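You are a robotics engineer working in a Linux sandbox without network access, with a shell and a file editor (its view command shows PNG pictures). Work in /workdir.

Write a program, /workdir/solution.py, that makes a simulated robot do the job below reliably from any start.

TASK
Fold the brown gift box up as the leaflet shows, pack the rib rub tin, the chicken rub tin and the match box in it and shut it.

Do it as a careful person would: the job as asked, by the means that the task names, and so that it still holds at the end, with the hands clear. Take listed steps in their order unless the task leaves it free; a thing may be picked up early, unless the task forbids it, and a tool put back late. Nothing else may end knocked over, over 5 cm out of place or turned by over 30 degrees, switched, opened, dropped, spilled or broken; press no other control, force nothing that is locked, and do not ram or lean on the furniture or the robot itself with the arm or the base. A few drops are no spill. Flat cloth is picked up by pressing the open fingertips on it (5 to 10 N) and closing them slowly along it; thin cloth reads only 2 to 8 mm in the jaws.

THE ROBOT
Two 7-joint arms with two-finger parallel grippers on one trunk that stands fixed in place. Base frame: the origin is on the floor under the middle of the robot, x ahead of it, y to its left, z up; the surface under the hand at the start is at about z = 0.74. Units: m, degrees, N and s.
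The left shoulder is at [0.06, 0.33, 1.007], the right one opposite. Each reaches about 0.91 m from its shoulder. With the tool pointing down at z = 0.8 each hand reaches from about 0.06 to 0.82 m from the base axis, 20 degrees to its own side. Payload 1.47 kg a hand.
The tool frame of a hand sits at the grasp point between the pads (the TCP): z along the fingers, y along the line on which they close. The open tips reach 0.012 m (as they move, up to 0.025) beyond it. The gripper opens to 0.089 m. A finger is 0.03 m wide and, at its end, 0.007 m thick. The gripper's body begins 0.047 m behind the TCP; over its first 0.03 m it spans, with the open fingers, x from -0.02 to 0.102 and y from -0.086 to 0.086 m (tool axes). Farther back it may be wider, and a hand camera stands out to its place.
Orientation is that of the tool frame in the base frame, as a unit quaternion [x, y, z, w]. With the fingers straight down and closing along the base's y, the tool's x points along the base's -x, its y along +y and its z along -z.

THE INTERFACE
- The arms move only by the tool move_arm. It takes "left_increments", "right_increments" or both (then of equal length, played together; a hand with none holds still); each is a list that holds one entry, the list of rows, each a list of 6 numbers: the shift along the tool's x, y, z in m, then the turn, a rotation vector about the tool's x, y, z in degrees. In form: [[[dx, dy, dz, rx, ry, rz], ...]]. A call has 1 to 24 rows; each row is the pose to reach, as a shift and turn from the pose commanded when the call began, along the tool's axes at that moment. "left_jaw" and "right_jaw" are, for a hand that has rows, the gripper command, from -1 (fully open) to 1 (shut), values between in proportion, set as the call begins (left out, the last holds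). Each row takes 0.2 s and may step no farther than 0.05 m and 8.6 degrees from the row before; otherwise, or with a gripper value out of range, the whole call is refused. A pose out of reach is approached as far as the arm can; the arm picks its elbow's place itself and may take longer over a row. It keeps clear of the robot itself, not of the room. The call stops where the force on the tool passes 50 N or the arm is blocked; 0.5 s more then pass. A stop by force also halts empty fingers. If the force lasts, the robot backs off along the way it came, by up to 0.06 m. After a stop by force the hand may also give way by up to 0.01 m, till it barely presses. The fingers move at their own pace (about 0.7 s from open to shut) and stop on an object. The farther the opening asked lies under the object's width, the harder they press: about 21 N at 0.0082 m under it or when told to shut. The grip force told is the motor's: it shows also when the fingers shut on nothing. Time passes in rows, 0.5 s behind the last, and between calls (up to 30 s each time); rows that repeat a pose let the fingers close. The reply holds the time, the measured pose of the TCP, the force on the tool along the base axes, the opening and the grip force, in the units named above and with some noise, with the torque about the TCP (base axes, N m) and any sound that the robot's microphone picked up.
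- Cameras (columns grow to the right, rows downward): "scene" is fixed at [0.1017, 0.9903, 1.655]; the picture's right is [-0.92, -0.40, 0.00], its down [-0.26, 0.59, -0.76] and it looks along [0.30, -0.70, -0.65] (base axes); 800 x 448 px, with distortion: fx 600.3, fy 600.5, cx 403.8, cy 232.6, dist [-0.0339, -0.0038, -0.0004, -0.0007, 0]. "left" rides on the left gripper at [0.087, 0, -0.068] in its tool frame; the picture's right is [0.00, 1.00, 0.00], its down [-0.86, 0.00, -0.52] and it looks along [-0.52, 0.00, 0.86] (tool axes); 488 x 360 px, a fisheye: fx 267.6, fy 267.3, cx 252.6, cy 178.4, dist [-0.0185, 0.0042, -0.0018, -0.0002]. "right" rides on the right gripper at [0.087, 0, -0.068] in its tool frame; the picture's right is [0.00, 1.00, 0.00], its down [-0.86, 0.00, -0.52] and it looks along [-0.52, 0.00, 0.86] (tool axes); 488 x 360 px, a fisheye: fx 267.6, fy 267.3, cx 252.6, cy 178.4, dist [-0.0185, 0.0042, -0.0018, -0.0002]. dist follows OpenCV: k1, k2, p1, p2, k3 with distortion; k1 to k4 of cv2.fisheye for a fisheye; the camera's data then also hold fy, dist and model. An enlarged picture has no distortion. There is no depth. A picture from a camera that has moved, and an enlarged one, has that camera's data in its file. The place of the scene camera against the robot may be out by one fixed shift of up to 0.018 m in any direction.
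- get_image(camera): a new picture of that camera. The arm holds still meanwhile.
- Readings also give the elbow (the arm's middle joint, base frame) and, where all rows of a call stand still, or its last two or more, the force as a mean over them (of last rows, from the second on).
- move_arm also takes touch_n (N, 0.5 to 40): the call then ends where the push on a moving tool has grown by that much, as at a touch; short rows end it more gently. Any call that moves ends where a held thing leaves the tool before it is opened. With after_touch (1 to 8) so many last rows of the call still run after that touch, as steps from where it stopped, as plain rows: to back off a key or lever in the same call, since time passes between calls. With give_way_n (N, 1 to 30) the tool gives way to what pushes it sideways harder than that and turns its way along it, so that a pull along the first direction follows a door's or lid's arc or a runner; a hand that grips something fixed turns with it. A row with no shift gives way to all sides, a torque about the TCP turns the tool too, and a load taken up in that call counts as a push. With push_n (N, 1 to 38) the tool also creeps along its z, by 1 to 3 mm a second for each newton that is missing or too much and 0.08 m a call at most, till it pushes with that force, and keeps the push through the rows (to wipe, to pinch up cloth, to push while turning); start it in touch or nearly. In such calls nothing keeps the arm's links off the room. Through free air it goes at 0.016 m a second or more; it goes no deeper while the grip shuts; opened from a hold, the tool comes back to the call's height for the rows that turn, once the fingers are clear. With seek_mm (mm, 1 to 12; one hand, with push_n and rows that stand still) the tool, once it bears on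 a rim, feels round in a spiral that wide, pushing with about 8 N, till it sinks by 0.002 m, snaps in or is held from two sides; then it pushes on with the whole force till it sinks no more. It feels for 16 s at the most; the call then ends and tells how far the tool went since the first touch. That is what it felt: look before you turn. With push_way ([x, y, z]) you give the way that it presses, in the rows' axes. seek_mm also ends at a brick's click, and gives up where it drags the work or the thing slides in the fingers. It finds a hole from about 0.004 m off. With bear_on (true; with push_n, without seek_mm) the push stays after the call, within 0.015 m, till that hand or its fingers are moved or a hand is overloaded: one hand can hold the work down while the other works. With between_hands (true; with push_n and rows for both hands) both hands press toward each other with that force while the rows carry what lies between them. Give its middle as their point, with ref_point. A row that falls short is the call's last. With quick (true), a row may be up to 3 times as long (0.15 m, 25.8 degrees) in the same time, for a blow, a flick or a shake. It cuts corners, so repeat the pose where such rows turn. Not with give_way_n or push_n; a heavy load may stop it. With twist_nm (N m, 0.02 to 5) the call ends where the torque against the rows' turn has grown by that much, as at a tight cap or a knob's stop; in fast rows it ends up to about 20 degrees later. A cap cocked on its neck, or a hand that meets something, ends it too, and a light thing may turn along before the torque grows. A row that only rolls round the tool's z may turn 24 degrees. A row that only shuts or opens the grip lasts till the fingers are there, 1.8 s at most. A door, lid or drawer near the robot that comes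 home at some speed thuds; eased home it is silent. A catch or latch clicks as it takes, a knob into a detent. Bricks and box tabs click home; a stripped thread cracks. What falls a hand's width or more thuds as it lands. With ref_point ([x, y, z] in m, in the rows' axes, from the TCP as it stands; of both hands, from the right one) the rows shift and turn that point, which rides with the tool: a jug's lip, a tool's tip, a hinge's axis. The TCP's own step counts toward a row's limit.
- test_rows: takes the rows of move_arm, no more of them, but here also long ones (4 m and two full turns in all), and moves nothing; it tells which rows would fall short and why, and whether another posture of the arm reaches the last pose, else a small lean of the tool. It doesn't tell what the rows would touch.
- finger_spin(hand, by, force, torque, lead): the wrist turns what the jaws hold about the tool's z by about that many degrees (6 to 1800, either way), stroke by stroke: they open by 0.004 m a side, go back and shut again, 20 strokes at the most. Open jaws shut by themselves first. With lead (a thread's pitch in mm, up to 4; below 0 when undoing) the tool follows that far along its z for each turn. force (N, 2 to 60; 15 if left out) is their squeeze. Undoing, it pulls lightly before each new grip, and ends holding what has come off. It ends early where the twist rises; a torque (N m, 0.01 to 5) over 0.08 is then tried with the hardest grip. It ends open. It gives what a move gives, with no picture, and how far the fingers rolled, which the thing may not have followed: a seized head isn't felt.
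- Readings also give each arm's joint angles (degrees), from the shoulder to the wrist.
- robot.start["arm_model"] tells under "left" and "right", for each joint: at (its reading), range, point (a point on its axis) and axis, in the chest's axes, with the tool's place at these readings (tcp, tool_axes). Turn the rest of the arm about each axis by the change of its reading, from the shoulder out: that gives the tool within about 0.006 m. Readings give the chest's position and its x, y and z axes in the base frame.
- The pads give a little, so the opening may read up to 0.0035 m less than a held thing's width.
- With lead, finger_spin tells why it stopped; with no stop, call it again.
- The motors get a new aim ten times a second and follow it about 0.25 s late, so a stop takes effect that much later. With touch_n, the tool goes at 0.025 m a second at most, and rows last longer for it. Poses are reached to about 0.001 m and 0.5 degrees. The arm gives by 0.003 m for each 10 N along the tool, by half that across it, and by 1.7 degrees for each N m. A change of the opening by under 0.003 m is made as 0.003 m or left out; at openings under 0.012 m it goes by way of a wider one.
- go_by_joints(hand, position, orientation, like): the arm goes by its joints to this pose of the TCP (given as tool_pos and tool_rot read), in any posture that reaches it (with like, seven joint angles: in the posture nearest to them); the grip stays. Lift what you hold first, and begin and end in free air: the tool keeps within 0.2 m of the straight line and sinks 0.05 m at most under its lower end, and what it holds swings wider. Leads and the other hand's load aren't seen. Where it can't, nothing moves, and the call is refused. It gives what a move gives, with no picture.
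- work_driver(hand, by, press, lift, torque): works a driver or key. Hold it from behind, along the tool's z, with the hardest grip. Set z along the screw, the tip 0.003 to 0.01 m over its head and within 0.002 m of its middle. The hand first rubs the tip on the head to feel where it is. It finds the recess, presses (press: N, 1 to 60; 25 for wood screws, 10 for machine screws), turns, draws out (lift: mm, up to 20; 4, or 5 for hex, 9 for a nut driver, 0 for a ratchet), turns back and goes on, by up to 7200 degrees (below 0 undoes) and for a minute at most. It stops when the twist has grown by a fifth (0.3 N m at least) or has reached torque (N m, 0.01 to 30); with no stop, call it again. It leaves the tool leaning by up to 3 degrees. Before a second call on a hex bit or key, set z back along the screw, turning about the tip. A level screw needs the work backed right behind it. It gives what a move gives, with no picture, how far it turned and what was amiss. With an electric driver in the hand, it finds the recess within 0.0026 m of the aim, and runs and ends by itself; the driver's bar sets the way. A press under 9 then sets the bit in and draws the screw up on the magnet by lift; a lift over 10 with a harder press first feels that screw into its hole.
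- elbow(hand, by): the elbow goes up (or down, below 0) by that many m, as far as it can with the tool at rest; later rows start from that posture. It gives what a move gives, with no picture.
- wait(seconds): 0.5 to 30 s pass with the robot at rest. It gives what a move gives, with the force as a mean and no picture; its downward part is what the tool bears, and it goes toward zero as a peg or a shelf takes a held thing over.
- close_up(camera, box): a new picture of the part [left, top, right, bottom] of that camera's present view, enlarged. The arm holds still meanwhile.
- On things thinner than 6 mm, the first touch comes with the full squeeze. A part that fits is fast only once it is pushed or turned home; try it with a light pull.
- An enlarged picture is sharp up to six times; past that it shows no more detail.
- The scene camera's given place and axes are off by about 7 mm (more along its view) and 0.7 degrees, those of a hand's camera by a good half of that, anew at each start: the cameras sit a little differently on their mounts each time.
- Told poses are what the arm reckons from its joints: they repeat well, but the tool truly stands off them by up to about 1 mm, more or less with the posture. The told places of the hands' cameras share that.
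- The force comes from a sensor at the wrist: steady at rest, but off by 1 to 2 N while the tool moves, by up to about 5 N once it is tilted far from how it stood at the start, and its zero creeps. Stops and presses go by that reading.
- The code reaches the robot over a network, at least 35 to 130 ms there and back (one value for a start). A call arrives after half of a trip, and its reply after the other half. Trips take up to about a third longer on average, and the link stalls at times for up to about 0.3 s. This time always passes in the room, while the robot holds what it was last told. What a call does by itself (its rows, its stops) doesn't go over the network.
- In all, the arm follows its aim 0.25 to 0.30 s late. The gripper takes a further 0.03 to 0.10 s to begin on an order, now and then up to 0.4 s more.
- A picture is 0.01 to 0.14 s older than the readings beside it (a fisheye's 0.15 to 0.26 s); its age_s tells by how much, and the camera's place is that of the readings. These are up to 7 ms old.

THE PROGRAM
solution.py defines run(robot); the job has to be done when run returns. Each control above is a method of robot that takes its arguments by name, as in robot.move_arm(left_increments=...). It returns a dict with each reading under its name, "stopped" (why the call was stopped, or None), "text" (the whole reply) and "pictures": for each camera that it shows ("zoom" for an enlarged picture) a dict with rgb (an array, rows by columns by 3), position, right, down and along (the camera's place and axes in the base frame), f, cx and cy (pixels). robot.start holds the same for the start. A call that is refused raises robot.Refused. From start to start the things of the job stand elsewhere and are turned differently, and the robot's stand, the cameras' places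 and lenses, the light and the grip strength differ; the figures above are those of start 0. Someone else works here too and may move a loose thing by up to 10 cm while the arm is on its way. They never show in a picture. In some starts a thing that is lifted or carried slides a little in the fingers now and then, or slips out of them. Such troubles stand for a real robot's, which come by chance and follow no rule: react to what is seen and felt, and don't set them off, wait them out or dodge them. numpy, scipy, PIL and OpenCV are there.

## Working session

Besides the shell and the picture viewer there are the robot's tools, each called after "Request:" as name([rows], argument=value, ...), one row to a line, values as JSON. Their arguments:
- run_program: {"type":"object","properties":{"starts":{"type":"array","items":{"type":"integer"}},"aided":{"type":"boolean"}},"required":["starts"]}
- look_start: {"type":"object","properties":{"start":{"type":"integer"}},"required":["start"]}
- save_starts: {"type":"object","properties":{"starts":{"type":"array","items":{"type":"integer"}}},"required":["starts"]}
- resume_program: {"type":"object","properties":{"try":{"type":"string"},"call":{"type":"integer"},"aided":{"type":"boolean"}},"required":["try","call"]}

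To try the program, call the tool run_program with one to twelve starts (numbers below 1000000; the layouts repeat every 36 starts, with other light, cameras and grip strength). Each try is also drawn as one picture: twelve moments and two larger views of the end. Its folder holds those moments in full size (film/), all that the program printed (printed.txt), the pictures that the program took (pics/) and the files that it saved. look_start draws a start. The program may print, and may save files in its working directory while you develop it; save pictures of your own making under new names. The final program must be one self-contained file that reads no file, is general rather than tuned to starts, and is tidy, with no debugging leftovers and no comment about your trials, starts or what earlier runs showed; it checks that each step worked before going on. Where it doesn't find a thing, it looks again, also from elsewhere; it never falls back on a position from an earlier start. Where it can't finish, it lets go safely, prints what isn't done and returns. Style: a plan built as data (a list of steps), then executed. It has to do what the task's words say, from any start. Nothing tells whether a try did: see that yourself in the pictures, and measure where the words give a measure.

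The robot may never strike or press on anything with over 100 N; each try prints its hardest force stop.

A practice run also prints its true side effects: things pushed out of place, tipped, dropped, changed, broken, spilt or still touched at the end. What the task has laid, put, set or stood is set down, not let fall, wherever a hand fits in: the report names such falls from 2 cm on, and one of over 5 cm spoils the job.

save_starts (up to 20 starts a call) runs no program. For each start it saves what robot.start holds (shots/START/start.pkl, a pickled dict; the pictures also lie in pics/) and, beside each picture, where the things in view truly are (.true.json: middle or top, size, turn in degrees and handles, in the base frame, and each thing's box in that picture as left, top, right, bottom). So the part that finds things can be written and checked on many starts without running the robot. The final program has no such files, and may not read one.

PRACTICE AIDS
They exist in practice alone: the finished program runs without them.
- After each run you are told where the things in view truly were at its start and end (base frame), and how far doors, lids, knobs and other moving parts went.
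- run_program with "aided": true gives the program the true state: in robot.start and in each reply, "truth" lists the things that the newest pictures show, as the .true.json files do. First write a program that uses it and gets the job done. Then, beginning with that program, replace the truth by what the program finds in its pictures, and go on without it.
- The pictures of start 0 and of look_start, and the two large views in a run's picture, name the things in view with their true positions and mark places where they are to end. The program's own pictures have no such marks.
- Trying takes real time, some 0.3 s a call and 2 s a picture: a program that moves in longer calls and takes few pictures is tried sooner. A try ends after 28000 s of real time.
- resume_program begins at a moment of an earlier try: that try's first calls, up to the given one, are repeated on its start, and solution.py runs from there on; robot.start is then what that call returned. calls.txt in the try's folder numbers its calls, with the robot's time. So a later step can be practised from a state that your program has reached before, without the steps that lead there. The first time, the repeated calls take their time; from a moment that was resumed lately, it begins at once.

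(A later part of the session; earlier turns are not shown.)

```bash
cd /workdir && cat src/p4_arms.py; cat dev/build.py
```

```text
# ---------------------------------------------------------------- moving

# The joint angles near which an arm begins a piece of work, so that it stays within its ranges.
POSTURES = {
    'survey': (0, -20, 0, 110, 0, 70, -150),
    'watch': (0, -10, 0, 110, 20, 70, 110),
    'hook': (35, 0, 35, 150, -60, 35, 30),
    'front': (30, 0, 20, 135, -20, 35, -30),
    'wing': (-20, 30, 10, 110, 70, 80, 120),
    'back ear': (0, 34, -16, 100, 66, 92, 150),
    'front ear': (-20, 10, 10, 130, 70, 80, 0),
    'ears': (-15, 12, 42, 115, -10, 55, -145),
    'side': (0, 10, 0, 130, 50, 60, 20),
    'pick': (0, 0, 0, 120, 0, 60, -30),
    'reach': (0, 40, 0, 70, 0, 90, -150),
    'flap': (-15, 25, 10, 105, 65, 85, 10),
    'lid': (-25, 45, 22, 96, 72, 83, 46),
    'tuck': (10, 0, 10, 100, 0, 70, 120),
    'backstop': (-10, 20, 10, 110, 50, 60, -30),
}
GIVE = 0.00045  # m by which an arm yields for each newton


def paced(start, ways, step, turn):
    """Rows, each a pose for every moving hand, that lead from the start along the ways in small steps."""
    rows, last = [], start
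    for i in range(max(map(len, ways.values()))):
        goal = {hand: way[min(i, len(way) - 1)] for hand, way in ways.items()}
        gaps = np.array([last[hand].gap(goal[hand]) for hand in ways])
        count = max(1, int(np.ceil((gaps / (step, turn)).max() - 1e-3)))
        rows += [{hand: last[hand].toward(goal[hand], j / count) for hand in ways} for j in range(1, count + 1)]
        last = goal
    return rows


def increment(start, pose):
    turn = Rotation.from_matrix(start.R.T @ pose.R).as_rotvec(degrees=True)
    return (start.R.T @ (pose.p - start.p)).tolist() + turn.tolist()


class Arms:
    """Both arms, moved by poses in the room. After every call it checks that they still hold what they should."""

    def __init__(self, robot):
        self.robot, self.reply = robot, robot.start
        self.aim = {hand: self.pose(hand) for hand in HANDS}
        self.unsure = set(HANDS)
        self.holding = {}
        self.clicks = 0
        self.mounts = {hand: np.zeros(6) for hand in HANDS}

    def pose(self, hand):
        place, turn = self.reply[f'{hand}_tool_pos'], self.reply[f'{hand}_tool_rot']
        return Pose(np.array(place, float), Rotation.from_quat(turn).as_matrix())

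    def opening(self, hand):
        return self.reply[f'{hand}_opening']

    def force(self, hand):
        return np.array(self.reply.get(f'{hand}_mean force', self.reply[f'{hand}_contact_force']))

    def call(self, control, **arguments):
        try:
            self.reply = getattr(self.robot, control)(**arguments)
        except self.robot.Refused as refusal:
            raise Failed(f'the robot refused a move ({refusal})') from None
        self.clicks += self.reply['text'].count('click')
        return self.reply['stopped']

    def check_holds(self):
        for hand, width in list(self.holding.items()):
            if self.opening(hand) < width / 2:
                del self.holding[hand]
                raise Failed(f'the {hand} hand lost its hold')

    def reached(self, row, distance, angle):
        """Whether the hands stand at these poses, but for what they yield to the force on them."""
        return all(self.pose(hand).near(pose.shifted(self.force(hand) * GIVE), distance, angle)
                   for hand, pose in row.items())

    def play(self, rows, jaws, **options):
        """One call of move_arm; gives why it was stopped, if it was."""
        for hand in rows[0]:
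            options[f'{hand}_increments'] = [[increment(self.aim[hand], row[hand]) for row in rows]]
            if hand in jaws:
                options[f'{hand}_jaw'] = float(np.clip(1 - 2 * jaws[hand] / WIDE, -1, 1))
                self.holding.pop(hand, None)
        stopped = self.call('move_arm', **options)
        if not (stopped or 'push_n' in options or self.reached(rows[-1], 0.015, 6)):
            stopped = 'at the end of its reach'
        for hand, pose in rows[-1].items():
            self.aim[hand] = self.pose(hand) if stopped else pose
            if stopped or not self.reached({hand: pose}, 0.004, 2):
                self.unsure.add(hand)
        self.check_holds()
        require(not stopped or 'left the tool' in stopped or 'as was asked' in stopped, f'the arm was {stopped}')
        return stopped

    def move(self, ways, jaws=(), step=0.045, turn=8.4, free=False, **options):
        """Leads hands along lists of poses; gives whether a touch ended that. `free` ways end in free air."""
        rows = paced(self.aim, ways, step, turn)
        for _ in range(8):
            stopped = self.play(rows[:24], jaws, **options)
            if stopped and 'as was asked' in stopped:
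                return True
            rows, jaws = rows[int(stopped.split()[3]) - 1 if stopped else 24:], ()
            if not rows:
                break
            rows = paced(self.aim, {hand: [row[hand] for row in rows] for hand in ways}, step, turn)
        require(not rows, 'a move did not come to its end')
        if free:
            self.aim.update({hand: self.pose(hand) for hand in self.unsure & set(ways)})
            self.unsure -= set(ways)
        return False

    def press(self, hand, way, force, **options):
        """Leads a hand along a way while it pushes straight down."""
        downward = (self.aim[hand].R.T @ -UP).tolist()
        self.play(paced(self.aim, {hand: way}, 0.045, 8.4), (), push_n=force, push_way=downward, **options)
        sunk = self.pose(hand).p - self.force(hand) * GIVE - self.aim[hand].p
        self.aim[hand] = self.aim[hand].shifted(UP * sunk[2])
        self.unsure.add(hand)

    def bear_down(self, hand, force):
        """Presses a hand down and keeps that up, without dragging sideways at what lies under it."""
        self.press(hand, [self.aim[hand]] * 8, force)
        eased = self.aim[hand].shifted(self.force(hand) * (1, 1, 0) * GIVE)
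        self.press(hand, [eased] * 4, force, bear_on=True)

    def go(self, hand, pose, posture):
        """Brings a hand through free air to a pose, with the arm in one of the postures."""
        stopped = self.call('go_by_joints', hand=hand, position=pose.p.tolist(), like=list(POSTURES[posture]),
                            orientation=Rotation.from_matrix(pose.R).as_quat().tolist())
        self.aim[hand] = self.pose(hand) if stopped else pose
        self.unsure.discard(hand)
        require(not stopped, f'the arm was {stopped}')

    def grip(self, jaws):
        self.move({hand: [self.aim[hand]] for hand in jaws}, jaws)

    def has(self, hand, width, leeway, what):
        """Checks by the opening that the shut jaws are on the thing meant, and keeps an eye on that from now on."""
        require(abs(self.opening(hand) - width) <= leeway, f'the {hand} hand did not get hold of {what}')
        self.holding[hand] = width

    def wait(self, seconds):
        self.call('wait', seconds=seconds)

    def views(self, hands=HANDS):
        self.wait(0.5)
        return [View(hand, self.robot.get_image(camera=hand)['pictures'][hand], self.mounts[hand]) for hand in hands]
"""build.py [final] [stop=N] [from=RUN:STEP] [extra=file]"""
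import sys,json,glob
A=dict(a.split('=') if '=' in a else (a,1) for a in sys.argv[1:])
src=''.join(open(f).read() for f in sorted(glob.glob('/workdir/src/p*.py')))
if 'final' not in A:
    d=open('/workdir/dev/dbg.py').read()
    if 'stop' in A: d=d.replace('STOP = 99',f"STOP = {A['stop']}")
    if 'from' in A:
        run,step=A['from'].split(':'); run=sorted(glob.glob(f'/workdir/runs/{run}*'))[-1]
        S=[e for e in map(json.loads,open(run+'/log.jsonl')) if e['kind']=='step' and e['step']==int(step)][0]
        d=d.replace('RESUME = None','RESUME = '+repr(S)); print(run,'call',S['n'],S['what'])
    src+=d
    if 'extra' in A: src+=open(A['extra']).read()
compile(src,'solution.py','exec'); open('/workdir/solution.py','w').write(src); print(len(src.split('\n')),'lines')
```

```bash
cd /workdir && python3 dev/build.py && cat dev/dbg.py && ls /tmp/*.py | head -50; cp -r src /tmp/src_ctx13a
```

```text
1585 lines


# ---- development harness
import json, sys, time
RESUME = None
STOP = 99
TRUE = {'front': 'front wall', 'back': 'back wall', 'lid': 'lid', 'flap': 'tuck flap'}
for _s in HANDS:
    TRUE.update({f'{_s} front ear': f'{_s} front ear', f'{_s} back ear': f'{_s} back ear', f'{_s} outer': f'{_s} outer wall', f'{_s} top': f'{_s} wall top', f'{_s} inner': f'{_s} inner wall', f'{_s} wing': f'{_s} lid wing'})
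def _plain(v):
    if isinstance(v, Thing): return dict(c=v.c.tolist(), R=v.R.tolist(), a={k: float(x) for k, x in v.angles.items()})
    if isinstance(v, (np.ndarray, np.generic)): return v.tolist()
    if callable(v): return v.__name__
    return str(v)
class Tap:
    def __init__(s, robot):
        s._r = robot; s.start = robot.start; s.Refused = robot.Refused; s.n = RESUME['n'] if RESUME else 0; s.f = open('log.jsonl', 'w'); s.t = robot.start['time']
    def log(s, **d): s.f.write(json.dumps(dict(n=s.n, **d), default=_plain) + '\n'); s.f.flush()
    def __getattr__(s, name):
        def f(**k):
            fr = sys._getframe(); at = []
            while fr:
                if fr.f_code.co_name in vars(Job): at.append(f'{fr.f_code.co_name}:{fr.f_lineno}')
                fr = fr.f_back
            aim = {h: [*s.job.arms.aim[h].p, *Rotation.from_matrix(s.job.arms.aim[h].R).as_quat()] for h in HANDS}
            try: r = getattr(s._r, name)(**k)
            except s.Refused as e: s.log(kind='refused', at=at, call=name, why=str(e)); raise
            s.n += 1; s.t = r.get('time', s.t)
            last = {a: (b[0][-1] if a.endswith('increments') else b) for a, b in k.items()}
            s.log(kind='call', at=at, call=name, args=last, aim=aim, truth=r.get('truth'), heard=[l for l in r['text'].split('\n') if l.startswith(('heard', 'stops so'))], more=[l for l in r['text'].split('\n') if not l.startswith(('heard', 'stops so', 'left_', 'right_', 'time', 'chest', 'stopped'))],
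                  r={a: b for a, b in r.items() if a.startswith(('left_', 'right_', 'time', 'stopped'))})
            return r
        return f
_find_box, _fit, _find_item, _find_packed, _fit_item = find_box, fit, find_item, find_packed, fit_item
def run(robot):
    global find_box, fit, find_item, find_packed, fit_item
    tap = Tap(robot); job = tap.job = Job(tap); arms = job.arms; first = 0; fits = []
    def fit(*a, **k): fits.append(_fit(*a, **k)); return fits[-1]
    def find_box(views, guess, *a, **k):
        fits.clear(); t = time.process_time(); r = _find_box(views, guess, *a, **k)
        tap.log(kind='look', guess=guess, box=r, found=([f for f in fits if f.thing is r] or fits)[-1].found, wrong=([f for f in fits if f.thing is r] or fits)[-1].wrong, fits=len(fits), cpu=time.process_time() - t, mounts=arms.mounts, hands=[v.hand for v in views]); return r
    def find_item(views, name, *a, **k):
        fits.clear(); r = _find_item(views, name, *a, **k); tap.log(kind='item', name=name, item=r, fits=[(f.found, f.wrong) for f in fits]); return r
    def find_packed(views, name, box):
        r = _find_packed(views, name, box); tap.log(kind='packed', name=name, at=r); return r
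    def fit_item(views, guess):
        r = _fit_item(views, guess)
        if guess.c[2] > TABLE + 0.01: tap.log(kind='inhand', guess=guess, item=r.thing, found=r.found, wrong=r.wrong)
        return r
    if RESUME:
        S = RESUME; first = S['step']; mk = lambda plates, d: Thing(plates, d['c'], np.array(d['R']), d['a'])
        job.edge = S['edge']; job.box = mk(BLANK.plates, S['box']); job.items = {n: mk(block(*ITEMS[n][1:]).plates, d) for n, d in S['items'].items()}
        S['held'] = ['hold_front', 'right'] if S['held'] == ['hold_front'] else S['held']; job.held = S['held'] and (S['held'][0] and getattr(Job, S['held'][0]), *S['held'][1:]); arms.holding = S['holding']; arms.unsure = set(S['unsure'])
        arms.aim = {h: Pose(np.array(p), np.array(R)) for h, (p, R) in S['aim'].items()}; arms.mounts = {h: np.array(m) for h, m in S['mounts'].items()}
        for k, v in S.get('more', {}).items(): setattr(job, k, v)
    for i, step in list(enumerate(PLAN))[first:STOP]:
        tap.log(kind='step', step=i, what=step.what, t=tap.t, edge=job.edge, box=job.box, items=job.items, held=job.held, holding=arms.holding, unsure=list(arms.unsure), aim=arms.aim, mounts=arms.mounts,
                more={k: v for k, v in vars(job).items() if k in ('packed',)})
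        if not carry_out(job, step): print('GAVE UP at', i); return
    tap.log(kind='step', step=min(STOP, len(PLAN)), what='end', t=tap.t, edge=job.edge, box=job.box, items=job.items, held=job.held, holding=arms.holding, unsure=list(arms.unsure), aim=arms.aim, mounts=arms.mounts)
    print('end', tap.t)
/tmp/bs.py
/tmp/bs2.py
/tmp/c.py
/tmp/d1.py
/tmp/d2.py
/tmp/d3.py
/tmp/e2.py
/tmp/ex1.py
/tmp/ex2.py
/tmp/ext.py
/tmp/gap.py
/tmp/gj.py
/tmp/he.py
/tmp/hk.py
/tmp/hk2.py
/tmp/lb.py
/tmp/leaf.py
/tmp/low.py
/tmp/m.py
/tmp/mine.py
/tmp/mv.py
/tmp/pk.py
/tmp/r2.py
/tmp/res.py
/tmp/res2.py
/tmp/rnd.py
/tmp/roll.py
/tmp/rs.py
/tmp/rs2.py
/tmp/rs3.py
/tmp/sl.py
/tmp/st.py
/tmp/tk.py
/tmp/x.py
/tmp/x1.py
/tmp/x2.py
/tmp/x3.py
```

Request:
run_program(starts=[168,169,170,171,172,173,174,175,176,177,178,179], aided=true)

```text
start 168: the program ran to its end; ended at 715 s after 439 calls; force stops 0; side effects: none; picture: runs/065_start168/film.png
truly, at the start (base frame, m): brown gift box middle [0.532, -0.052, 0.741], turned 39.0 degrees; rib rub tin middle [0.346, -0.455, 0.748], turned 62.0 degrees; brown gift box inside top [0.529, -0.049, 0.743], turned 39.0 degrees; chicken rub tin middle [0.493, -0.351, 0.748], turned 49.0 degrees; match box middle [0.608, 0.35, 0.748], turned 173.0 degrees; brown gift box lid middle [0.403, 0.107, 0.741], turned to 0.0 degrees (shut 90.0, open 0.0); brown gift box right lid wing middle [0.499, 0.186, 0.741], turned to 0.0 degrees (shut 90.0, open 0.0); brown gift box back wall middle [0.467, 0.028, 0.741], turned to -0.0 degrees (shut 90.0, open 0.0); brown gift box tuck flap middle [0.341, 0.183, 0.741], turned to -0.0 degrees (shut 90.0, open 0.0); brown gift box right back ear middle [0.573, 0.112, 0.741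], turned to 0.0 degrees (shut 90.0, open 0.0); brown gift box left lid wing middle [0.306, 0.029, 0.741], turned to 0.0 degrees (shut 90.0, open 0.0); brown gift box left back ear middle [0.363, -0.058, 0.741], turned to 0.0 degrees (shut 90.0, open 0.0); brown gift box left front ear middle [0.491, -0.216, 0.741], turned to -0.0 degrees (shut 90.0, open 0.0); brown gift box right outer wall middle [0.644, 0.04, 0.741], turned to 0.0 degrees (shut 90.0, open 0.0); brown gift box left inner wall middle [0.358, -0.193, 0.741], turned to 0.0 degrees (shut 90.0, open 0.0); brown gift box left wall top middle [0.388, -0.168, 0.741], turned to 0.0 degrees (shut 90.0, open 0.0)
truly, at the end (base frame, m): brown gift box left wall top middle [0.472, 0.105, 0.815], turned to 87.8 degrees (shut 90.0, open 0.0); brown gift box right wall top middle [0.473, -0.105, 0.815], turned to 87.7 degrees (shut 90.0, open 0.0); brown gift box left lid wing middle [0.472, 0.098, 0.786], turned to 89.2 degrees (shut 90.0, open 0.0); brown gift box left outer wall middle [0.472, 0.109, 0.778], turned to 89.6 degrees (shut 90.0, open 0.0); brown gift box right lid wing middle [0.473, -0.097, 0.786], turned to 89.2 degrees (shut 90.0, open 0.0); brown gift box right outer wall middle [0.473, -0.108, 0.778], turned to 89.6 degrees (shut 90.0, open 0.0); brown gift box left inner wall middle [0.472, 0.102, 0.779], turned to 91.7 degrees (shut 90.0, open 0.0); brown gift box right inner wall middle [0.473, -0.101, 0.779], turned to 91.7 degrees (shut 90.0, open 0.0); brown gift box tuck flap middle [0.408, 0.0, 0.779], turned to 89.8 degrees (shut 90.0, open 0.0); brown gift box front wall middle [0.405, 0.0, 0.778], turned to 89.3 degrees (shut 90.0, open 0.0); brown gift box lid middle [0.473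, 0.0, 0.813], turned to 89.9 degrees (shut 90.0, open 0.0); brown gift box back wall middle [0.538, 0.001, 0.778], turned to 91.0 degrees (shut 90.0, open 0.0)
truly, parts that move: brown gift box lid turns from 90 (shut) to 0 (open) degrees: 0 at the start, -6.2 to 89.9 on the way, 89.9 at the end; brown gift box right lid wing turns from 90 (shut) to 0 (open) degrees: 0 at the start, 0 to 166.5 on the way, 89.2 at the end; brown gift box back wall turns from 90 (shut) to 0 (open) degrees: -0 at the start, -0 to 91.1 on the way, 91 at the end; brown gift box tuck flap turns from 90 (shut) to 0 (open) degrees: -0 at the start, -1 to 107.6 on the way, 89.8 at the end; brown gift box right back ear turns from 90 (shut) to 0 (open) degrees: 0 at the start, -0.9 to 168.8 on the way, 89.6 at the end; brown gift box left lid wing turns from 90 (shut) to 0 (open) degrees: 0 at the start, -0.3 to 164.1 on the way, 89.2 at the end; brown gift box left back ear turns from 90 (shut) to 0 (open) degrees: 0 at the start, -5.5 to 163.2 on the way, 89.6 at the end; brown gift box left front ear turns from 90 (shut) to 0 (open) degrees: -0 at the start, -1 to 172 on the way, 89.6 at the end
Could not bring the blank to the table's edge: a finger came down on the rib rub tin.
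end 714.9

start 169: the program ran to its end; ended at 555 s after 346 calls; force stops 0; side effects: none; picture: runs/065_start169/film.png
truly, at the start (base frame, m): brown gift box middle [0.52, 0.1, 0.741], turned -128.0 degrees; rib rub tin middle [0.463, -0.275, 0.748], turned 100.0 degrees; brown gift box inside top [0.523, 0.097, 0.743], turned -128.0 degrees; chicken rub tin middle [0.706, -0.29, 0.748], turned 141.0 degrees; match box middle [0.619, 0.46, 0.748], turned 145.0 degrees; brown gift box right inner wall middle [0.381, -0.076, 0.741], turned to 0.0 degrees (shut 90.0, open 0.0); brown gift box right back ear middle [0.516, -0.069, 0.741], turned to 0.0 degrees (shut 90.0, open 0.0); brown gift box right wall top middle [0.405, -0.045, 0.741], turned to 0.0 degrees (shut 90.0, open 0.0); brown gift box right outer wall middle [0.43, -0.014, 0.741], turned to -0.0 degrees (shut 90.0, open 0.0); brown gift box left front ear middle [0.524, 0.269, 0.741], turned to -0.0 degrees (shut 90.0, open 0.0); brown gift box front wall middle [0.44, 0.164, 0.741], turned to 0.0 degrees (shut 90.0, open 0.0); brown gift box right lid wing middle [0.603, -0.126, 0.741], turned to 0.0 degrees (shut 90.0, open 0.0); brown gift box left outer wall middle [0.61, 0.213, 0.741], turned to 0.0 degrees (shut 90.0, open 0.0); brown gift box left wall top middle [0.635, 0.244, 0.741], turned to 0.0 degrees (shut 90.0, open 0.0); brown gift box right front ear middle [0.356, 0.057, 0.741], turned to -0.0 degrees (shut 90.0, open 0.0); brown gift box back wall middle [0.601, 0.035, 0.741], turned to -0.0 degrees (shut 90.0, open 0.0)
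truly, at the end (base frame, m): brown gift box left wall top middle [0.476, 0.105, 0.815], turned to 88.1 degrees (shut 90.0, open 0.0); brown gift box right wall top middle [0.481, -0.106, 0.815], turned to 86.6 degrees (shut 90.0, open 0.0); brown gift box left lid wing middle [0.476, 0.097, 0.786], turned to 89.2 degrees (shut 90.0, open 0.0); brown gift box left outer wall middle [0.476, 0.108, 0.778], turned to 89.6 degrees (shut 90.0, open 0.0); brown gift box right lid wing middle [0.48, -0.098, 0.786], turned to 89.2 degrees (shut 90.0, open 0.0); brown gift box right outer wall middle [0.481, -0.109, 0.778], turned to 89.6 degrees (shut 90.0, open 0.0); brown gift box left inner wall middle [0.476, 0.101, 0.779], turned to 91.3 degrees (shut 90.0, open 0.0); brown gift box right inner wall middle [0.48, -0.102, 0.779], turned to 92.8 degrees (shut 90.0, open 0.0); brown gift box front wall middle [0.412, -0.002, 0.778], turned to 89.3 degrees (shut 90.0, open 0.0); brown gift box lid middle [0.479, 0.0, 0.814], turned to 89.5 degrees (shut 90.0, open 0.0); brown gift box back wall middle [0.544, 0.001, 0.778], turned to 91.0 degrees (shut 90.0, open 0.0)
truly, parts that move: brown gift box right inner wall turns from 90 (shut) to 0 (open) degrees: 0 at the start, 0 to 109.1 on the way, 92.8 at the end; brown gift box right back ear turns from 90 (shut) to 0 (open) degrees: 0 at the start, -1 to 170.3 on the way, 89.6 at the end; brown gift box right wall top turns from 90 (shut) to 0 (open) degrees: 0 at the start, 0 to 99.6 on the way, 86.6 at the end; brown gift box right outer wall turns from 90 (shut) to 0 (open) degrees: -0 at the start, -0 to 90.3 on the way, 89.6 at the end; brown gift box left front ear turns from 90 (shut) to 0 (open) degrees: -0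 at the start, -1 to 172 on the way, 89.6 at the end; brown gift box front wall turns from 90 (shut) to 0 (open) degrees: 0 at the start, 0 to 91.4 on the way, 89.3 at the end; brown gift box right lid wing turns from 90 (shut) to 0 (open) degrees: 0 at the start, 0 to 164.8 on the way, 89.2 at the end; brown gift box left outer wall turns from 90 (shut) to 0 (open) degrees: 0 at the start, 0 to 90.3 on the way, 89.6 at the end
end 555.1

start 170: the program ran to its end; ended at 580 s after 345 calls; force stops 0; side effects: none; picture: runs/065_start170/film.png
truly, at the start (base frame, m): brown gift box middle [0.424, -0.085, 0.741], turned -95.0 degrees; rib rub tin middle [0.359, -0.442, 0.748], turned 83.0 degrees; brown gift box inside top [0.428, -0.086, 0.743], turned -95.0 degrees; chicken rub tin middle [0.564, -0.36, 0.748], turned -38.0 degrees; match box middle [0.37, 0.321, 0.748], turned 35.0 degrees; brown gift box left outer wall middle [0.437, 0.059, 0.741], turned to 0.0 degrees (shut 90.0, open 0.0); brown gift box left back ear middle [0.538, 0.04, 0.741], turned to 0.0 degrees (shut 90.0, open 0.0); brown gift box left wall top middle [0.441, 0.099, 0.741], turned to 0.0 degrees (shut 90.0, open 0.0); brown gift box back wall middle [0.527, -0.095, 0.741], turned to -0.0 degrees (shut 90.0, open 0.0); brown gift box left inner wall middle [0.444, 0.138, 0.741], turned to 0.0 degrees (shut 90.0, open 0.0); brown gift box left front ear middle [0.335, 0.058, 0.741], turned to -0.0 degrees (shut 90.0, open 0.0); brown gift box right inner wall middle [0.404, -0.308, 0.741], turned to 0.0 degrees (shut 90.0, open 0.0); brown gift box right wall top middle [0.407, -0.269, 0.741], turned to 0.0 degrees (shut 90.0, open 0.0); brown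 gift box front wall middle [0.322, -0.076, 0.741], turned to 0.0 degrees (shut 90.0, open 0.0); brown gift box right back ear middle [0.513, -0.229, 0.741], turned to 0.0 degrees (shut 90.0, open 0.0); brown gift box left lid wing middle [0.64, 0.02, 0.741], turned to 0.0 degrees (shut 90.0, open 0.0)
truly, at the end (base frame, m): brown gift box left wall top middle [0.478, 0.107, 0.815], turned to 88.2 degrees (shut 90.0, open 0.0); brown gift box right wall top middle [0.478, -0.104, 0.815], turned to 87.3 degrees (shut 90.0, open 0.0); brown gift box left lid wing middle [0.478, 0.099, 0.786], turned to 89.2 degrees (shut 90.0, open 0.0); brown gift box left outer wall middle [0.478, 0.11, 0.778], turned to 89.6 degrees (shut 90.0, open 0.0); brown gift box right lid wing middle [0.478, -0.096, 0.786], turned to 89.2 degrees (shut 90.0, open 0.0); brown gift box right outer wall middle [0.478, -0.107, 0.778], turned to 89.6 degrees (shut 90.0, open 0.0); brown gift box left inner wall middle [0.478, 0.103, 0.779], turned to 91.2 degrees (shut 90.0, open 0.0); brown gift box right inner wall middle [0.478, -0.1, 0.779], turned to 92.1 degrees (shut 90.0, open 0.0); brown gift box tuck flap middle [0.414, 0.002, 0.78], turned to 90.0 degrees (shut 90.0, open 0.0); brown gift box front wall middle [0.411, 0.002, 0.778], turned to 89.3 degrees (shut 90.0, open 0.0); brown gift box lid middle [0.478, 0.002, 0.814], turned to 89.7 degrees (shut 90.0, open 0.0); brown gift box back wall middle [0.544, 0.001, 0.778], turned to 91.0 degrees (shut 90.0, open 0.0)
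truly, parts that move: brown gift box left outer wall turns from 90 (shut) to 0 (open) degrees: 0 at the start, 0 to 90.3 on the way, 89.6 at the end; brown gift box left back ear turns from 90 (shut) to 0 (open) degrees: 0 at the start, -4.3 to 165.4 on the way, 89.6 at the end; brown gift box left wall top turns from 90 (shut) to 0 (open) degrees: 0 at the start, 0 to 99.6 on the way, 88.2 at the end; brown gift box back wall turns from 90 (shut) to 0 (open) degrees: -0 at the start, -0 to 91.1 on the way, 91 at the end; brown gift box left inner wall turns from 90 (shut) to 0 (open) degrees: 0 at the start, 0 to 108.2 on the way, 91.2 at the end; brown gift box left front ear turns from 90 (shut) to 0 (open) degrees: -0 at the start, -1 to 172 on the way, 89.6 at the end; brown gift box right inner wall turns from 90 (shut) to 0 (open) degrees: 0 at the start, 0 to 109 on the way, 92.1 at the end; brown gift box right wall top turns from 90 (shut) to 0 (open) degrees: 0 at the start, 0 to 99.6 on the way, 87.3 at the end
end 580.2

start 171: the program ran to its end; ended at 572 s after 337 calls; force stops 0; side effects: none; picture: runs/065_start171/film.png
truly, at the start (base frame, m): brown gift box middle [0.368, 0.007, 0.741], turned -99.0 degrees; rib rub tin middle [0.357, -0.435, 0.748], turned -63.0 degrees; brown gift box inside top [0.372, 0.007, 0.743], turned -99.0 degrees; chicken rub tin middle [0.654, -0.258, 0.748], turned -59.0 degrees; match box middle [0.491, 0.308, 0.748], turned 164.0 degrees; brown gift box left back ear middle [0.489, 0.125, 0.741], turned to 0.0 degrees (shut 90.0, open 0.0); brown gift box left outer wall middle [0.39, 0.151, 0.741], turned to 0.0 degrees (shut 90.0, open 0.0); brown gift box left wall top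 middle [0.396, 0.19, 0.741], turned to 0.0 degrees (shut 90.0, open 0.0); brown gift box back wall middle [0.47, -0.008, 0.741], turned to -0.0 degrees (shut 90.0, open 0.0); brown gift box left inner wall middle [0.402, 0.229, 0.741], turned to 0.0 degrees (shut 90.0, open 0.0); brown gift box left lid wing middle [0.589, 0.099, 0.741], turned to 0.0 degrees (shut 90.0, open 0.0); brown gift box left front ear middle [0.288, 0.156, 0.741], turned to -0.0 degrees (shut 90.0, open 0.0); brown gift box lid middle [0.57, -0.024, 0.741], turned to -0.0 degrees (shut 90.0, open 0.0); brown gift box front wall middle [0.266, 0.023, 0.741], turned to 0.0 degrees (shut 90.0, open 0.0); brown gift box right inner wall middle [0.333, -0.214, 0.741], turned to 0.0 degrees (shut 90.0, open 0.0); brown gift box right wall top middle [0.339, -0.175, 0.741], turned to 0.0 degrees (shut 90.0, open 0.0)
truly, at the end (base frame, m): brown gift box left wall top middle [0.478, 0.104, 0.815], turned to 87.9 degrees (shut 90.0, open 0.0); brown gift box right wall top middle [0.48, -0.106, 0.815], turned to 86.6 degrees (shut 90.0, open 0.0); brown gift box left outer wall middle [0.478, 0.107, 0.778], turned to 89.6 degrees (shut 90.0, open 0.0); brown gift box left lid wing middle [0.479, 0.096, 0.785], turned to 89.2 degrees (shut 90.0, open 0.0); brown gift box right outer wall middle [0.48, -0.11, 0.778], turned to 89.6 degrees (shut 90.0, open 0.0); brown gift box right lid wing middle [0.48, -0.098, 0.785], turned to 89.8 degrees (shut 90.0, open 0.0); brown gift box left inner wall middle [0.478, 0.1, 0.779], turned to 91.5 degrees (shut 90.0, open 0.0); brown gift box right inner wall middle [0.48, -0.102, 0.779], turned to 92.9 degrees (shut 90.0, open 0.0); brown gift box front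 wall middle [0.412, -0.002, 0.778], turned to 89.3 degrees (shut 90.0, open 0.0); brown gift box lid middle [0.479, -0.001, 0.813], turned to 90.2 degrees (shut 90.0, open 0.0); brown gift box back wall middle [0.545, -0.001, 0.778], turned to 91.0 degrees (shut 90.0, open 0.0)
truly, parts that move: brown gift box left back ear turns from 90 (shut) to 0 (open) degrees: 0 at the start, -5.3 to 164.1 on the way, 89.6 at the end; brown gift box left outer wall turns from 90 (shut) to 0 (open) degrees: 0 at the start, 0 to 90.3 on the way, 89.6 at the end; brown gift box left wall top turns from 90 (shut) to 0 (open) degrees: 0 at the start, 0 to 99.7 on the way, 87.9 at the end; brown gift box back wall turns from 90 (shut) to 0 (open) degrees: -0 at the start, -0 to 91.1 on the way, 91 at the end; brown gift box left inner wall turns from 90 (shut) to 0 (open) degrees: 0 at the start, 0 to 108.7 on the way, 91.5 at the end; brown gift box left lid wing turns from 90 (shut) to 0 (open) degrees: 0 at the start, -0.3 to 163.8 on the way, 89.2 at the end; brown gift box left front ear turns from 90 (shut) to 0 (open) degrees: -0 at the start, -1 to 172 on the way, 89.6 at the end; brown gift box lid turns from 90 (shut) to 0 (open) degrees: -0 at the start, -6.2 to 90.2 on the way, 90.2 at the end
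end 571.4

start 172: the program ran to its end; ended at 596 s after 359 calls; force stops 0; side effects: none; picture: runs/065_start172/film.png
truly, at the start (base frame, m): brown gift box middle [0.418, 0.101, 0.741], turned -76.0 degrees; rib rub tin middle [0.35, -0.205, 0.748], turned 141.0 degrees; brown gift box inside top [0.422, 0.102, 0.743], turned -76.0 degrees; chicken rub tin middle [0.566, -0.269, 0.748], turned 12.0 degrees; match box middle [0.412, 0.515, 0.748], turned 3.0 degrees; brown gift box left back ear middle [0.484, 0.257, 0.741], turned to 0.0 degrees (shut 90.0, open 0.0); brown gift box left outer wall middle [0.383, 0.242, 0.741], turned to 0.0 degrees (shut 90.0, open 0.0); brown gift box back wall middle [0.518, 0.126, 0.741], turned to -0.0 degrees (shut 90.0, open 0.0); brown gift box left lid wing middle [0.587, 0.272, 0.741], turned to 0.0 degrees (shut 90.0, open 0.0); brown gift box left wall top middle [0.373, 0.28, 0.741], turned to 0.0 degrees (shut 90.0, open 0.0); brown gift box left inner wall middle [0.364, 0.319, 0.741], turned to 0.0 degrees (shut 90.0, open 0.0); brown gift box lid middle [0.617, 0.151, 0.741], turned to -0.0 degrees (shut 90.0, open 0.0); brown gift box left front ear middle [0.287, 0.207, 0.741], turned to -0.0 degrees (shut 90.0, open 0.0); brown gift box right front ear middle [0.352, -0.055, 0.741], turned to -0.0 degrees (shut 90.0, open 0.0); brown gift box front wall middle [0.319, 0.076, 0.741], turned to 0.0 degrees (shut 90.0, open 0.0); brown gift box right wall top middle [0.463, -0.078, 0.741], turned to 0.0 degrees (shut 90.0, open 0.0)
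truly, at the end (base frame, m): brown gift box right wall top middle [0.475, -0.106, 0.815], turned to 88.3 degrees (shut 90.0, open 0.0); brown gift box left wall top middle [0.475, 0.104, 0.815], turned to 87.6 degrees (shut 90.0, open 0.0); brown gift box right outer wall middle [0.475, -0.109, 0.778], turned to 89.6 degrees (shut 90.0, open 0.0); brown gift box right lid wing middle [0.475, -0.098, 0.786], turned to 89.2 degrees (shut 90.0, open 0.0); brown gift box left outer wall middle [0.475, 0.108, 0.778], turned to 89.6 degrees (shut 90.0, open 0.0); brown gift box left lid wing middle [0.475, 0.097, 0.786], turned to 89.2 degrees (shut 90.0, open 0.0); brown gift box right inner wall middle [0.475, -0.102, 0.779], turned to 91.1 degrees (shut 90.0, open 0.0); brown gift box left inner wall middle [0.475, 0.101, 0.779], turned to 91.9 degrees (shut 90.0, open 0.0); brown gift box front wall middle [0.408, -0.001, 0.778], turned to 89.3 degrees (shut 90.0, open 0.0); brown gift box lid middle [0.475, -0.001, 0.813], turned to 90.2 degrees (shut 90.0, open 0.0)
truly, parts that move: brown gift box left back ear turns from 90 (shut) to 0 (open) degrees: 0 at the start, -6.8 to 162.7 on the way, 89.6 at the end; brown gift box left outer wall turns from 90 (shut) to 0 (open) degrees: 0 at the start, 0 to 90.3 on the way, 89.6 at the end; brown gift box back wall turns from 90 (shut) to 0 (open) degrees: -0 at the start, -0 to 91.1 on the way, 91 at the end; brown gift box left lid wing turns from 90 (shut) to 0 (open) degrees: 0 at the start, -0.9 to 169.4 on the way, 89.2 at the end; brown gift box left wall top turns from 90 (shut) to 0 (open) degrees: 0 at the start, 0 to 99.5 on the way, 87.6 at the end; brown gift box left inner wall turns from 90 (shut)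 to 0 (open) degrees: 0 at the start, 0 to 109.3 on the way, 91.9 at the end; brown gift box lid turns from 90 (shut) to 0 (open) degrees: -0 at the start, -7.4 to 90.2 on the way, 90.2 at the end; brown gift box left front ear turns from 90 (shut) to 0 (open) degrees: -0 at the start, -1 to 172 on the way, 89.6 at the end
Could not bring the blank to the table's edge: the right hand did not get hold of the chicken rub tin.
end 595.3

start 173: the program ran to its end; ended at 572 s after 339 calls; force stops 0; side effects: none; picture: runs/065_start173/film.png
truly, at the start (base frame, m): brown gift box middle [0.335, 0.004, 0.741], turned -90.0 degrees; rib rub tin middle [0.338, -0.36, 0.748], turned 118.0 degrees; brown gift box inside top [0.339, 0.004, 0.743], turned -90.0 degrees; chicken rub tin middle [0.476, -0.265, 0.748], turned 109.0 degrees; match box middle [0.496, 0.364, 0.748], turned -151.0 degrees; brown gift box right lid wing middle [0.54, -0.122, 0.741], turned to 0.0 degrees (shut 90.0, open 0.0); brown gift box right back ear middle [0.436, -0.132, 0.741], turned to 0.0 degrees (shut 90.0, open 0.0); brown gift box left back ear middle [0.438, 0.138, 0.741], turned to 0.0 degrees (shut 90.0, open 0.0); brown gift box back wall middle [0.439, 0.003, 0.741], turned to -0.0 degrees (shut 90.0, open 0.0); brown gift box left lid wing middle [0.541, 0.127, 0.741], turned to 0.0 degrees (shut 90.0, open 0.0); brown gift box right inner wall middle [0.334, -0.22, 0.741], turned to 0.0 degrees (shut 90.0, open 0.0); brown gift box lid middle [0.54, 0.002, 0.741], turned to -0.0 degrees (shut 90.0, open 0.0); brown gift box left outer wall middle [0.336, 0.149, 0.741], turned to 0.0 degrees (shut 90.0, open 0.0); brown gift box right wall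 top middle [0.334, -0.181, 0.741], turned to 0.0 degrees (shut 90.0, open 0.0); brown gift box left wall top middle [0.337, 0.189, 0.741], turned to 0.0 degrees (shut 90.0, open 0.0); brown gift box right outer wall middle [0.334, -0.141, 0.741], turned to -0.0 degrees (shut 90.0, open 0.0)
truly, at the end (base frame, m): brown gift box right wall top middle [0.477, -0.106, 0.815], turned to 87.7 degrees (shut 90.0, open 0.0); brown gift box left wall top middle [0.477, 0.104, 0.815], turned to 87.8 degrees (shut 90.0, open 0.0); brown gift box right lid wing middle [0.477, -0.098, 0.786], turned to 89.2 degrees (shut 90.0, open 0.0); brown gift box left outer wall middle [0.476, 0.108, 0.778], turned to 89.6 degrees (shut 90.0, open 0.0); brown gift box right outer wall middle [0.477, -0.109, 0.778], turned to 89.6 degrees (shut 90.0, open 0.0); brown gift box left lid wing middle [0.477, 0.097, 0.786], turned to 89.2 degrees (shut 90.0, open 0.0); brown gift box right inner wall middle [0.477, -0.102, 0.779], turned to 91.7 degrees (shut 90.0, open 0.0); brown gift box front wall middle [0.41, -0.001, 0.778], turned to 89.3 degrees (shut 90.0, open 0.0); brown gift box lid middle [0.477, -0.001, 0.813], turned to 89.9 degrees (shut 90.0, open 0.0); brown gift box back wall middle [0.543, -0.001, 0.778], turned to 91.0 degrees (shut 90.0, open 0.0)
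truly, parts that move: brown gift box right lid wing turns from 90 (shut) to 0 (open) degrees: 0 at the start, 0 to 167.9 on the way, 89.2 at the end; brown gift box right back ear turns from 90 (shut) to 0 (open) degrees: 0 at the start, -1 to 170.8 on the way, 89.6 at the end; brown gift box left back ear turns from 90 (shut) to 0 (open) degrees: 0 at the start, -4.8 to 164.5 on the way, 89.6 at the end; brown gift box back wall turns from 90 (shut) to 0 (open) degrees: -0 at the start, -0 to 91.1 on the way, 91 at the end; brown gift box left lid wing turns from 90 (shut) to 0 (open) degrees: 0 at the start, -0.8 to 164.4 on the way, 89.2 at the end; brown gift box right inner wall turns from 90 (shut) to 0 (open) degrees: 0 at the start, 0 to 109.2 on the way, 91.7 at the end; brown gift box lid turns from 90 (shut) to 0 (open) degrees: -0 at the start, -5.9 to 89.9 on the way, 89.9 at the end; brown gift box left outer wall turns from 90 (shut) to 0 (open) degrees: 0 at the start, 0 to 90.3 on the way, 89.6 at the end
end 571.9

start 174: the program ran to its end; ended at 594 s after 361 calls; force stops 0; side effects: none; picture: runs/065_start174/film.png
truly, at the start (base frame, m): brown gift box middle [0.421, 0.055, 0.741], turned -128.0 degrees; rib rub tin middle [0.488, -0.408, 0.748], turned 164.0 degrees; brown gift box inside top [0.424, 0.053, 0.743], turned -128.0 degrees; chicken rub tin middle [0.314, -0.27, 0.748], turned 10.0 degrees; match box middle [0.361, 0.353, 0.748], turned -9.0 degrees; brown gift box left outer wall middle [0.509, 0.17, 0.741], turned to 0.0 degrees (shut 90.0, open 0.0); brown gift box front wall middle [0.339, 0.118, 0.741], turned to 0.0 degrees (shut 90.0, open 0.0); brown gift box left front ear middle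 [0.423, 0.224, 0.741], turned to -0.0 degrees (shut 90.0, open 0.0); brown gift box left wall top middle [0.534, 0.202, 0.741], turned to 0.0 degrees (shut 90.0, open 0.0); brown gift box back wall middle [0.502, -0.008, 0.741], turned to -0.0 degrees (shut 90.0, open 0.0); brown gift box left back ear middle [0.584, 0.1, 0.741], turned to 0.0 degrees (shut 90.0, open 0.0); brown gift box left inner wall middle [0.558, 0.233, 0.741], turned to 0.0 degrees (shut 90.0, open 0.0); brown gift box right lid wing middle [0.507, -0.169, 0.741], turned to 0.0 degrees (shut 90.0, open 0.0); brown gift box right outer wall middle [0.332, -0.059, 0.741], turned to -0.0 degrees (shut 90.0, open 0.0); brown gift box right front ear middle [0.258, 0.011, 0.741], turned to -0.0 degrees (shut 90.0, open 0.0); brown gift box left lid wing middle [0.659, 0.028, 0.741], turned to 0.0 degrees (shut 90.0, open 0.0)
truly, at the end (base frame, m): brown gift box left wall top middle [0.476, 0.104, 0.815], turned to 87.9 degrees (shut 90.0, open 0.0); brown gift box right wall top middle [0.479, -0.106, 0.815], turned to 87.4 degrees (shut 90.0, open 0.0); brown gift box left outer wall middle [0.476, 0.108, 0.778], turned to 89.6 degrees (shut 90.0, open 0.0); brown gift box left lid wing middle [0.476, 0.097, 0.786], turned to 89.2 degrees (shut 90.0, open 0.0); brown gift box right outer wall middle [0.48, -0.109, 0.778], turned to 89.6 degrees (shut 90.0, open 0.0); brown gift box right lid wing middle [0.479, -0.098, 0.786], turned to 89.2 degrees (shut 90.0, open 0.0); brown gift box left inner wall middle [0.476, 0.101, 0.779], turned to 91.5 degrees (shut 90.0, open 0.0); brown gift box right inner wall middle [0.479, -0.102, 0.779], turned to 92.0 degrees (shut 90.0, open 0.0); brown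 gift box front wall middle [0.411, -0.002, 0.778], turned to 89.3 degrees (shut 90.0, open 0.0); brown gift box tuck flap middle [0.414, -0.002, 0.779], turned to 89.5 degrees (shut 90.0, open 0.0); brown gift box lid middle [0.478, -0.001, 0.813], turned to 90.1 degrees (shut 90.0, open 0.0)
truly, parts that move: brown gift box left outer wall turns from 90 (shut) to 0 (open) degrees: 0 at the start, 0 to 90.3 on the way, 89.6 at the end; brown gift box front wall turns from 90 (shut) to 0 (open) degrees: 0 at the start, 0 to 90.9 on the way, 89.3 at the end; brown gift box left front ear turns from 90 (shut) to 0 (open) degrees: -0 at the start, -1 to 172 on the way, 89.6 at the end; brown gift box left wall top turns from 90 (shut) to 0 (open) degrees: 0 at the start, 0 to 99.6 on the way, 87.9 at the end; brown gift box back wall turns from 90 (shut) to 0 (open) degrees: -0 at the start, -0 to 91.1 on the way, 91 at the end; brown gift box left back ear turns from 90 (shut) to 0 (open) degrees: 0 at the start, -5.9 to 165.5 on the way, 89.6 at the end; brown gift box left inner wall turns from 90 (shut) to 0 (open) degrees: 0 at the start, 0 to 109.3 on the way, 91.5 at the end; brown gift box right lid wing turns from 90 (shut) to 0 (open) degrees: 0 at the start, 0 to 168.7 on the way, 89.2 at the end
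end 593.6

start 175: the program ran to its end; ended at 613 s after 372 calls; force stops 0; side effects: none; picture: runs/065_start175/film.png
truly, at the start (base frame, m): brown gift box middle [0.524, 0.003, 0.741], turned -61.0 degrees; rib rub tin middle [0.431, -0.243, 0.748], turned 158.0 degrees; brown gift box inside top [0.527, 0.005, 0.743], turned -61.0 degrees; chicken rub tin middle [0.575, -0.365, 0.748], turned 172.0 degrees; match box middle [0.46, 0.326, 0.748], turned 138.0 degrees; brown gift box right front ear middle [0.499, -0.165, 0.741], turned to -0.0 degrees (shut 90.0, open 0.0); brown gift box left wall top middle [0.435, 0.165, 0.741], turned to 0.0 degrees (shut 90.0, open 0.0); brown gift box left inner wall middle [0.417, 0.2, 0.741], turned to 0.0 degrees (shut 90.0, open 0.0); brown gift box left outer wall middle [0.454, 0.13, 0.741], turned to 0.0 degrees (shut 90.0, open 0.0); brown gift box front wall middle [0.434, -0.046, 0.741], turned to 0.0 degrees (shut 90.0, open 0.0); brown gift box left front ear middle [0.37, 0.073, 0.741], turned to -0.0 degrees (shut 90.0, open 0.0); brown gift box left back ear middle [0.549, 0.17, 0.741], turned to 0.0 degrees (shut 90.0, open 0.0); brown gift box right outer wall middle [0.593, -0.125, 0.741], turned to -0.0 degrees (shut 90.0, open 0.0); brown gift box right wall top middle [0.612, -0.16, 0.741], turned to 0.0 degrees (shut 90.0, open 0.0); brown gift box right inner wall middle [0.631, -0.194, 0.741], turned to 0.0 degrees (shut 90.0, open 0.0); brown gift box left lid wing middle [0.644, 0.21, 0.741], turned to 0.0 degrees (shut 90.0, open 0.0)
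truly, at the end (base frame, m): brown gift box middle [0.476, 0.001, 0.741], turned -90.0 degrees; brown gift box left wall top middle [0.477, 0.107, 0.815], turned to 87.3 degrees (shut 90.0, open 0.0); brown gift box right wall top middle [0.475, -0.104, 0.815], turned to 87.9 degrees (shut 90.0, open 0.0); brown gift box left outer wall middle [0.477, 0.11, 0.778], turned to 89.6 degrees (shut 90.0, open 0.0); brown gift box left lid wing middle [0.477, 0.099, 0.786], turned to 89.2 degrees (shut 90.0, open 0.0); brown gift box right outer wall middle [0.475, -0.107, 0.778], turned to 89.6 degrees (shut 90.0, open 0.0); brown gift box right lid wing middle [0.475, -0.096, 0.786], turned to 89.2 degrees (shut 90.0, open 0.0); brown gift box left inner wall middle [0.476, 0.103, 0.779], turned to 92.1 degrees (shut 90.0, open 0.0); brown gift box right inner wall middle [0.475, -0.1, 0.779], turned to 91.5 degrees (shut 90.0, open 0.0); brown gift box front wall middle [0.409, 0.002, 0.778], turned to 89.3 degrees (shut 90.0, open 0.0); brown gift box tuck flap middle [0.412, 0.002, 0.779], turned to 89.7 degrees (shut 90.0, open 0.0); brown gift box lid middle [0.476, 0.001, 0.813], turned to 90.0 degrees (shut 90.0, open 0.0); brown gift box back wall middle [0.542, 0.001, 0.778], turned to 91.0 degrees (shut 90.0, open 0.0)
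truly, parts that move: brown gift box right front ear turns from 90 (shut) to 0 (open) degrees: -0 at the start, -1 to 172 on the way, 89.6 at the end; brown gift box left wall top turns from 90 (shut) to 0 (open) degrees: 0 at the start, 0 to 99.5 on the way, 87.3 at the end; brown gift box left inner wall turns from 90 (shut) to 0 (open) degrees: 0 at the start, 0 to 109.5 on the way, 92.1 at the end; brown gift box left outer wall turns from 90 (shut) to 0 (open) degrees: 0 at the start, 0 to 90.3 on the way, 89.6 at the end; brown gift box front wall turns from 90 (shut) to 0 (open) degrees: 0 at the start, 0 to 91.3 on the way, 89.3 at the end; brown gift box left front ear turns from 90 (shut) to 0 (open) degrees: -0 at the start, -1 to 172 on the way, 89.6 at the end; brown gift box left back ear turns from 90 (shut) to 0 (open) degrees: 0 at the start, -4.4 to 166.2 on the way, 89.6 at the end; brown gift box right outer wall turns from 90 (shut) to 0 (open) degrees: -0 at the start, -0 to 90.3 on the way, 89.6 at the end
Could not pack the chicken rub tin: the right hand did not get hold of the chicken rub tin.
end 612.8

start 176: the program ran to its end; ended at 671 s after 412 calls; force stops 0; side effects: none; picture: runs/065_start176/film.png
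truly, at the start (base frame, m): brown gift box middle [0.544, -0.023, 0.741], turned -16.0 degrees; rib rub tin middle [0.315, -0.391, 0.748], turned 85.0 degrees; brown gift box inside top [0.545, -0.019, 0.743], turned -16.0 degrees; chicken rub tin middle [0.618, -0.315, 0.748], turned -6.0 degrees; match box middle [0.436, 0.378, 0.748], turned 11.0 degrees; brown gift box left back ear middle [0.443, 0.113, 0.741], turned to 0.0 degrees (shut 90.0, open 0.0); brown gift box left outer wall middle [0.405, 0.018, 0.741], turned to 0.0 degrees (shut 90.0, open 0.0); brown gift box left wall top middle [0.367, 0.029, 0.741], turned to 0.0 degrees (shut 90.0, open 0.0); brown gift box back wall middle [0.573, 0.076, 0.741], turned to -0.0 degrees (shut 90.0, open 0.0); brown gift box left lid wing middle [0.483, 0.209, 0.741], turned to 0.0 degrees (shut 90.0, open 0.0); brown gift box left inner wall middle [0.329, 0.04, 0.741], turned to 0.0 degrees (shut 90.0, open 0.0); brown gift box lid middle [0.602, 0.173, 0.741], turned to 0.0 degrees (shut 90.0, open 0.0); brown gift box left front ear middle [0.386, -0.083, 0.741], turned to -0.0 degrees (shut 90.0, open 0.0); brown gift box front wall middle [0.515, -0.122, 0.741], turned to 0.0 degrees (shut 90.0, open 0.0); brown gift box right back ear middle [0.702, 0.036, 0.741], turned to 0.0 degrees (shut 90.0, open 0.0); brown gift box tuck flap middle [0.629, 0.267, 0.741], turned to -0.0 degrees (shut 90.0, open 0.0)
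truly, at the end (base frame, m): brown gift box right wall top middle [0.478, -0.105, 0.815], turned to 87.2 degrees (shut 90.0, open 0.0); brown gift box left wall top middle [0.477, 0.105, 0.815], turned to 87.6 degrees (shut 90.0, open 0.0); brown gift box right lid wing middle [0.478, -0.097, 0.786], turned to 89.2 degrees (shut 90.0, open 0.0); brown gift box left lid wing middle [0.477, 0.098, 0.786], turned to 89.2 degrees (shut 90.0, open 0.0); brown gift box right outer wall middle [0.478, -0.108, 0.778], turned to 89.6 degrees (shut 90.0, open 0.0); brown gift box left outer wall middle [0.477, 0.109, 0.778], turned to 89.6 degrees (shut 90.0, open 0.0); brown gift box right inner wall middle [0.478, -0.101, 0.779], turned to 92.3 degrees (shut 90.0, open 0.0); brown gift box left inner wall middle [0.477, 0.102, 0.779], turned to 91.9 degrees (shut 90.0, open 0.0); brown gift box front wall middle [0.411, 0.0, 0.778], turned to 89.3 degrees (shut 90.0, open 0.0); brown gift box lid middle [0.478, 0.0, 0.814], turned to 89.8 degrees (shut 90.0, open 0.0)
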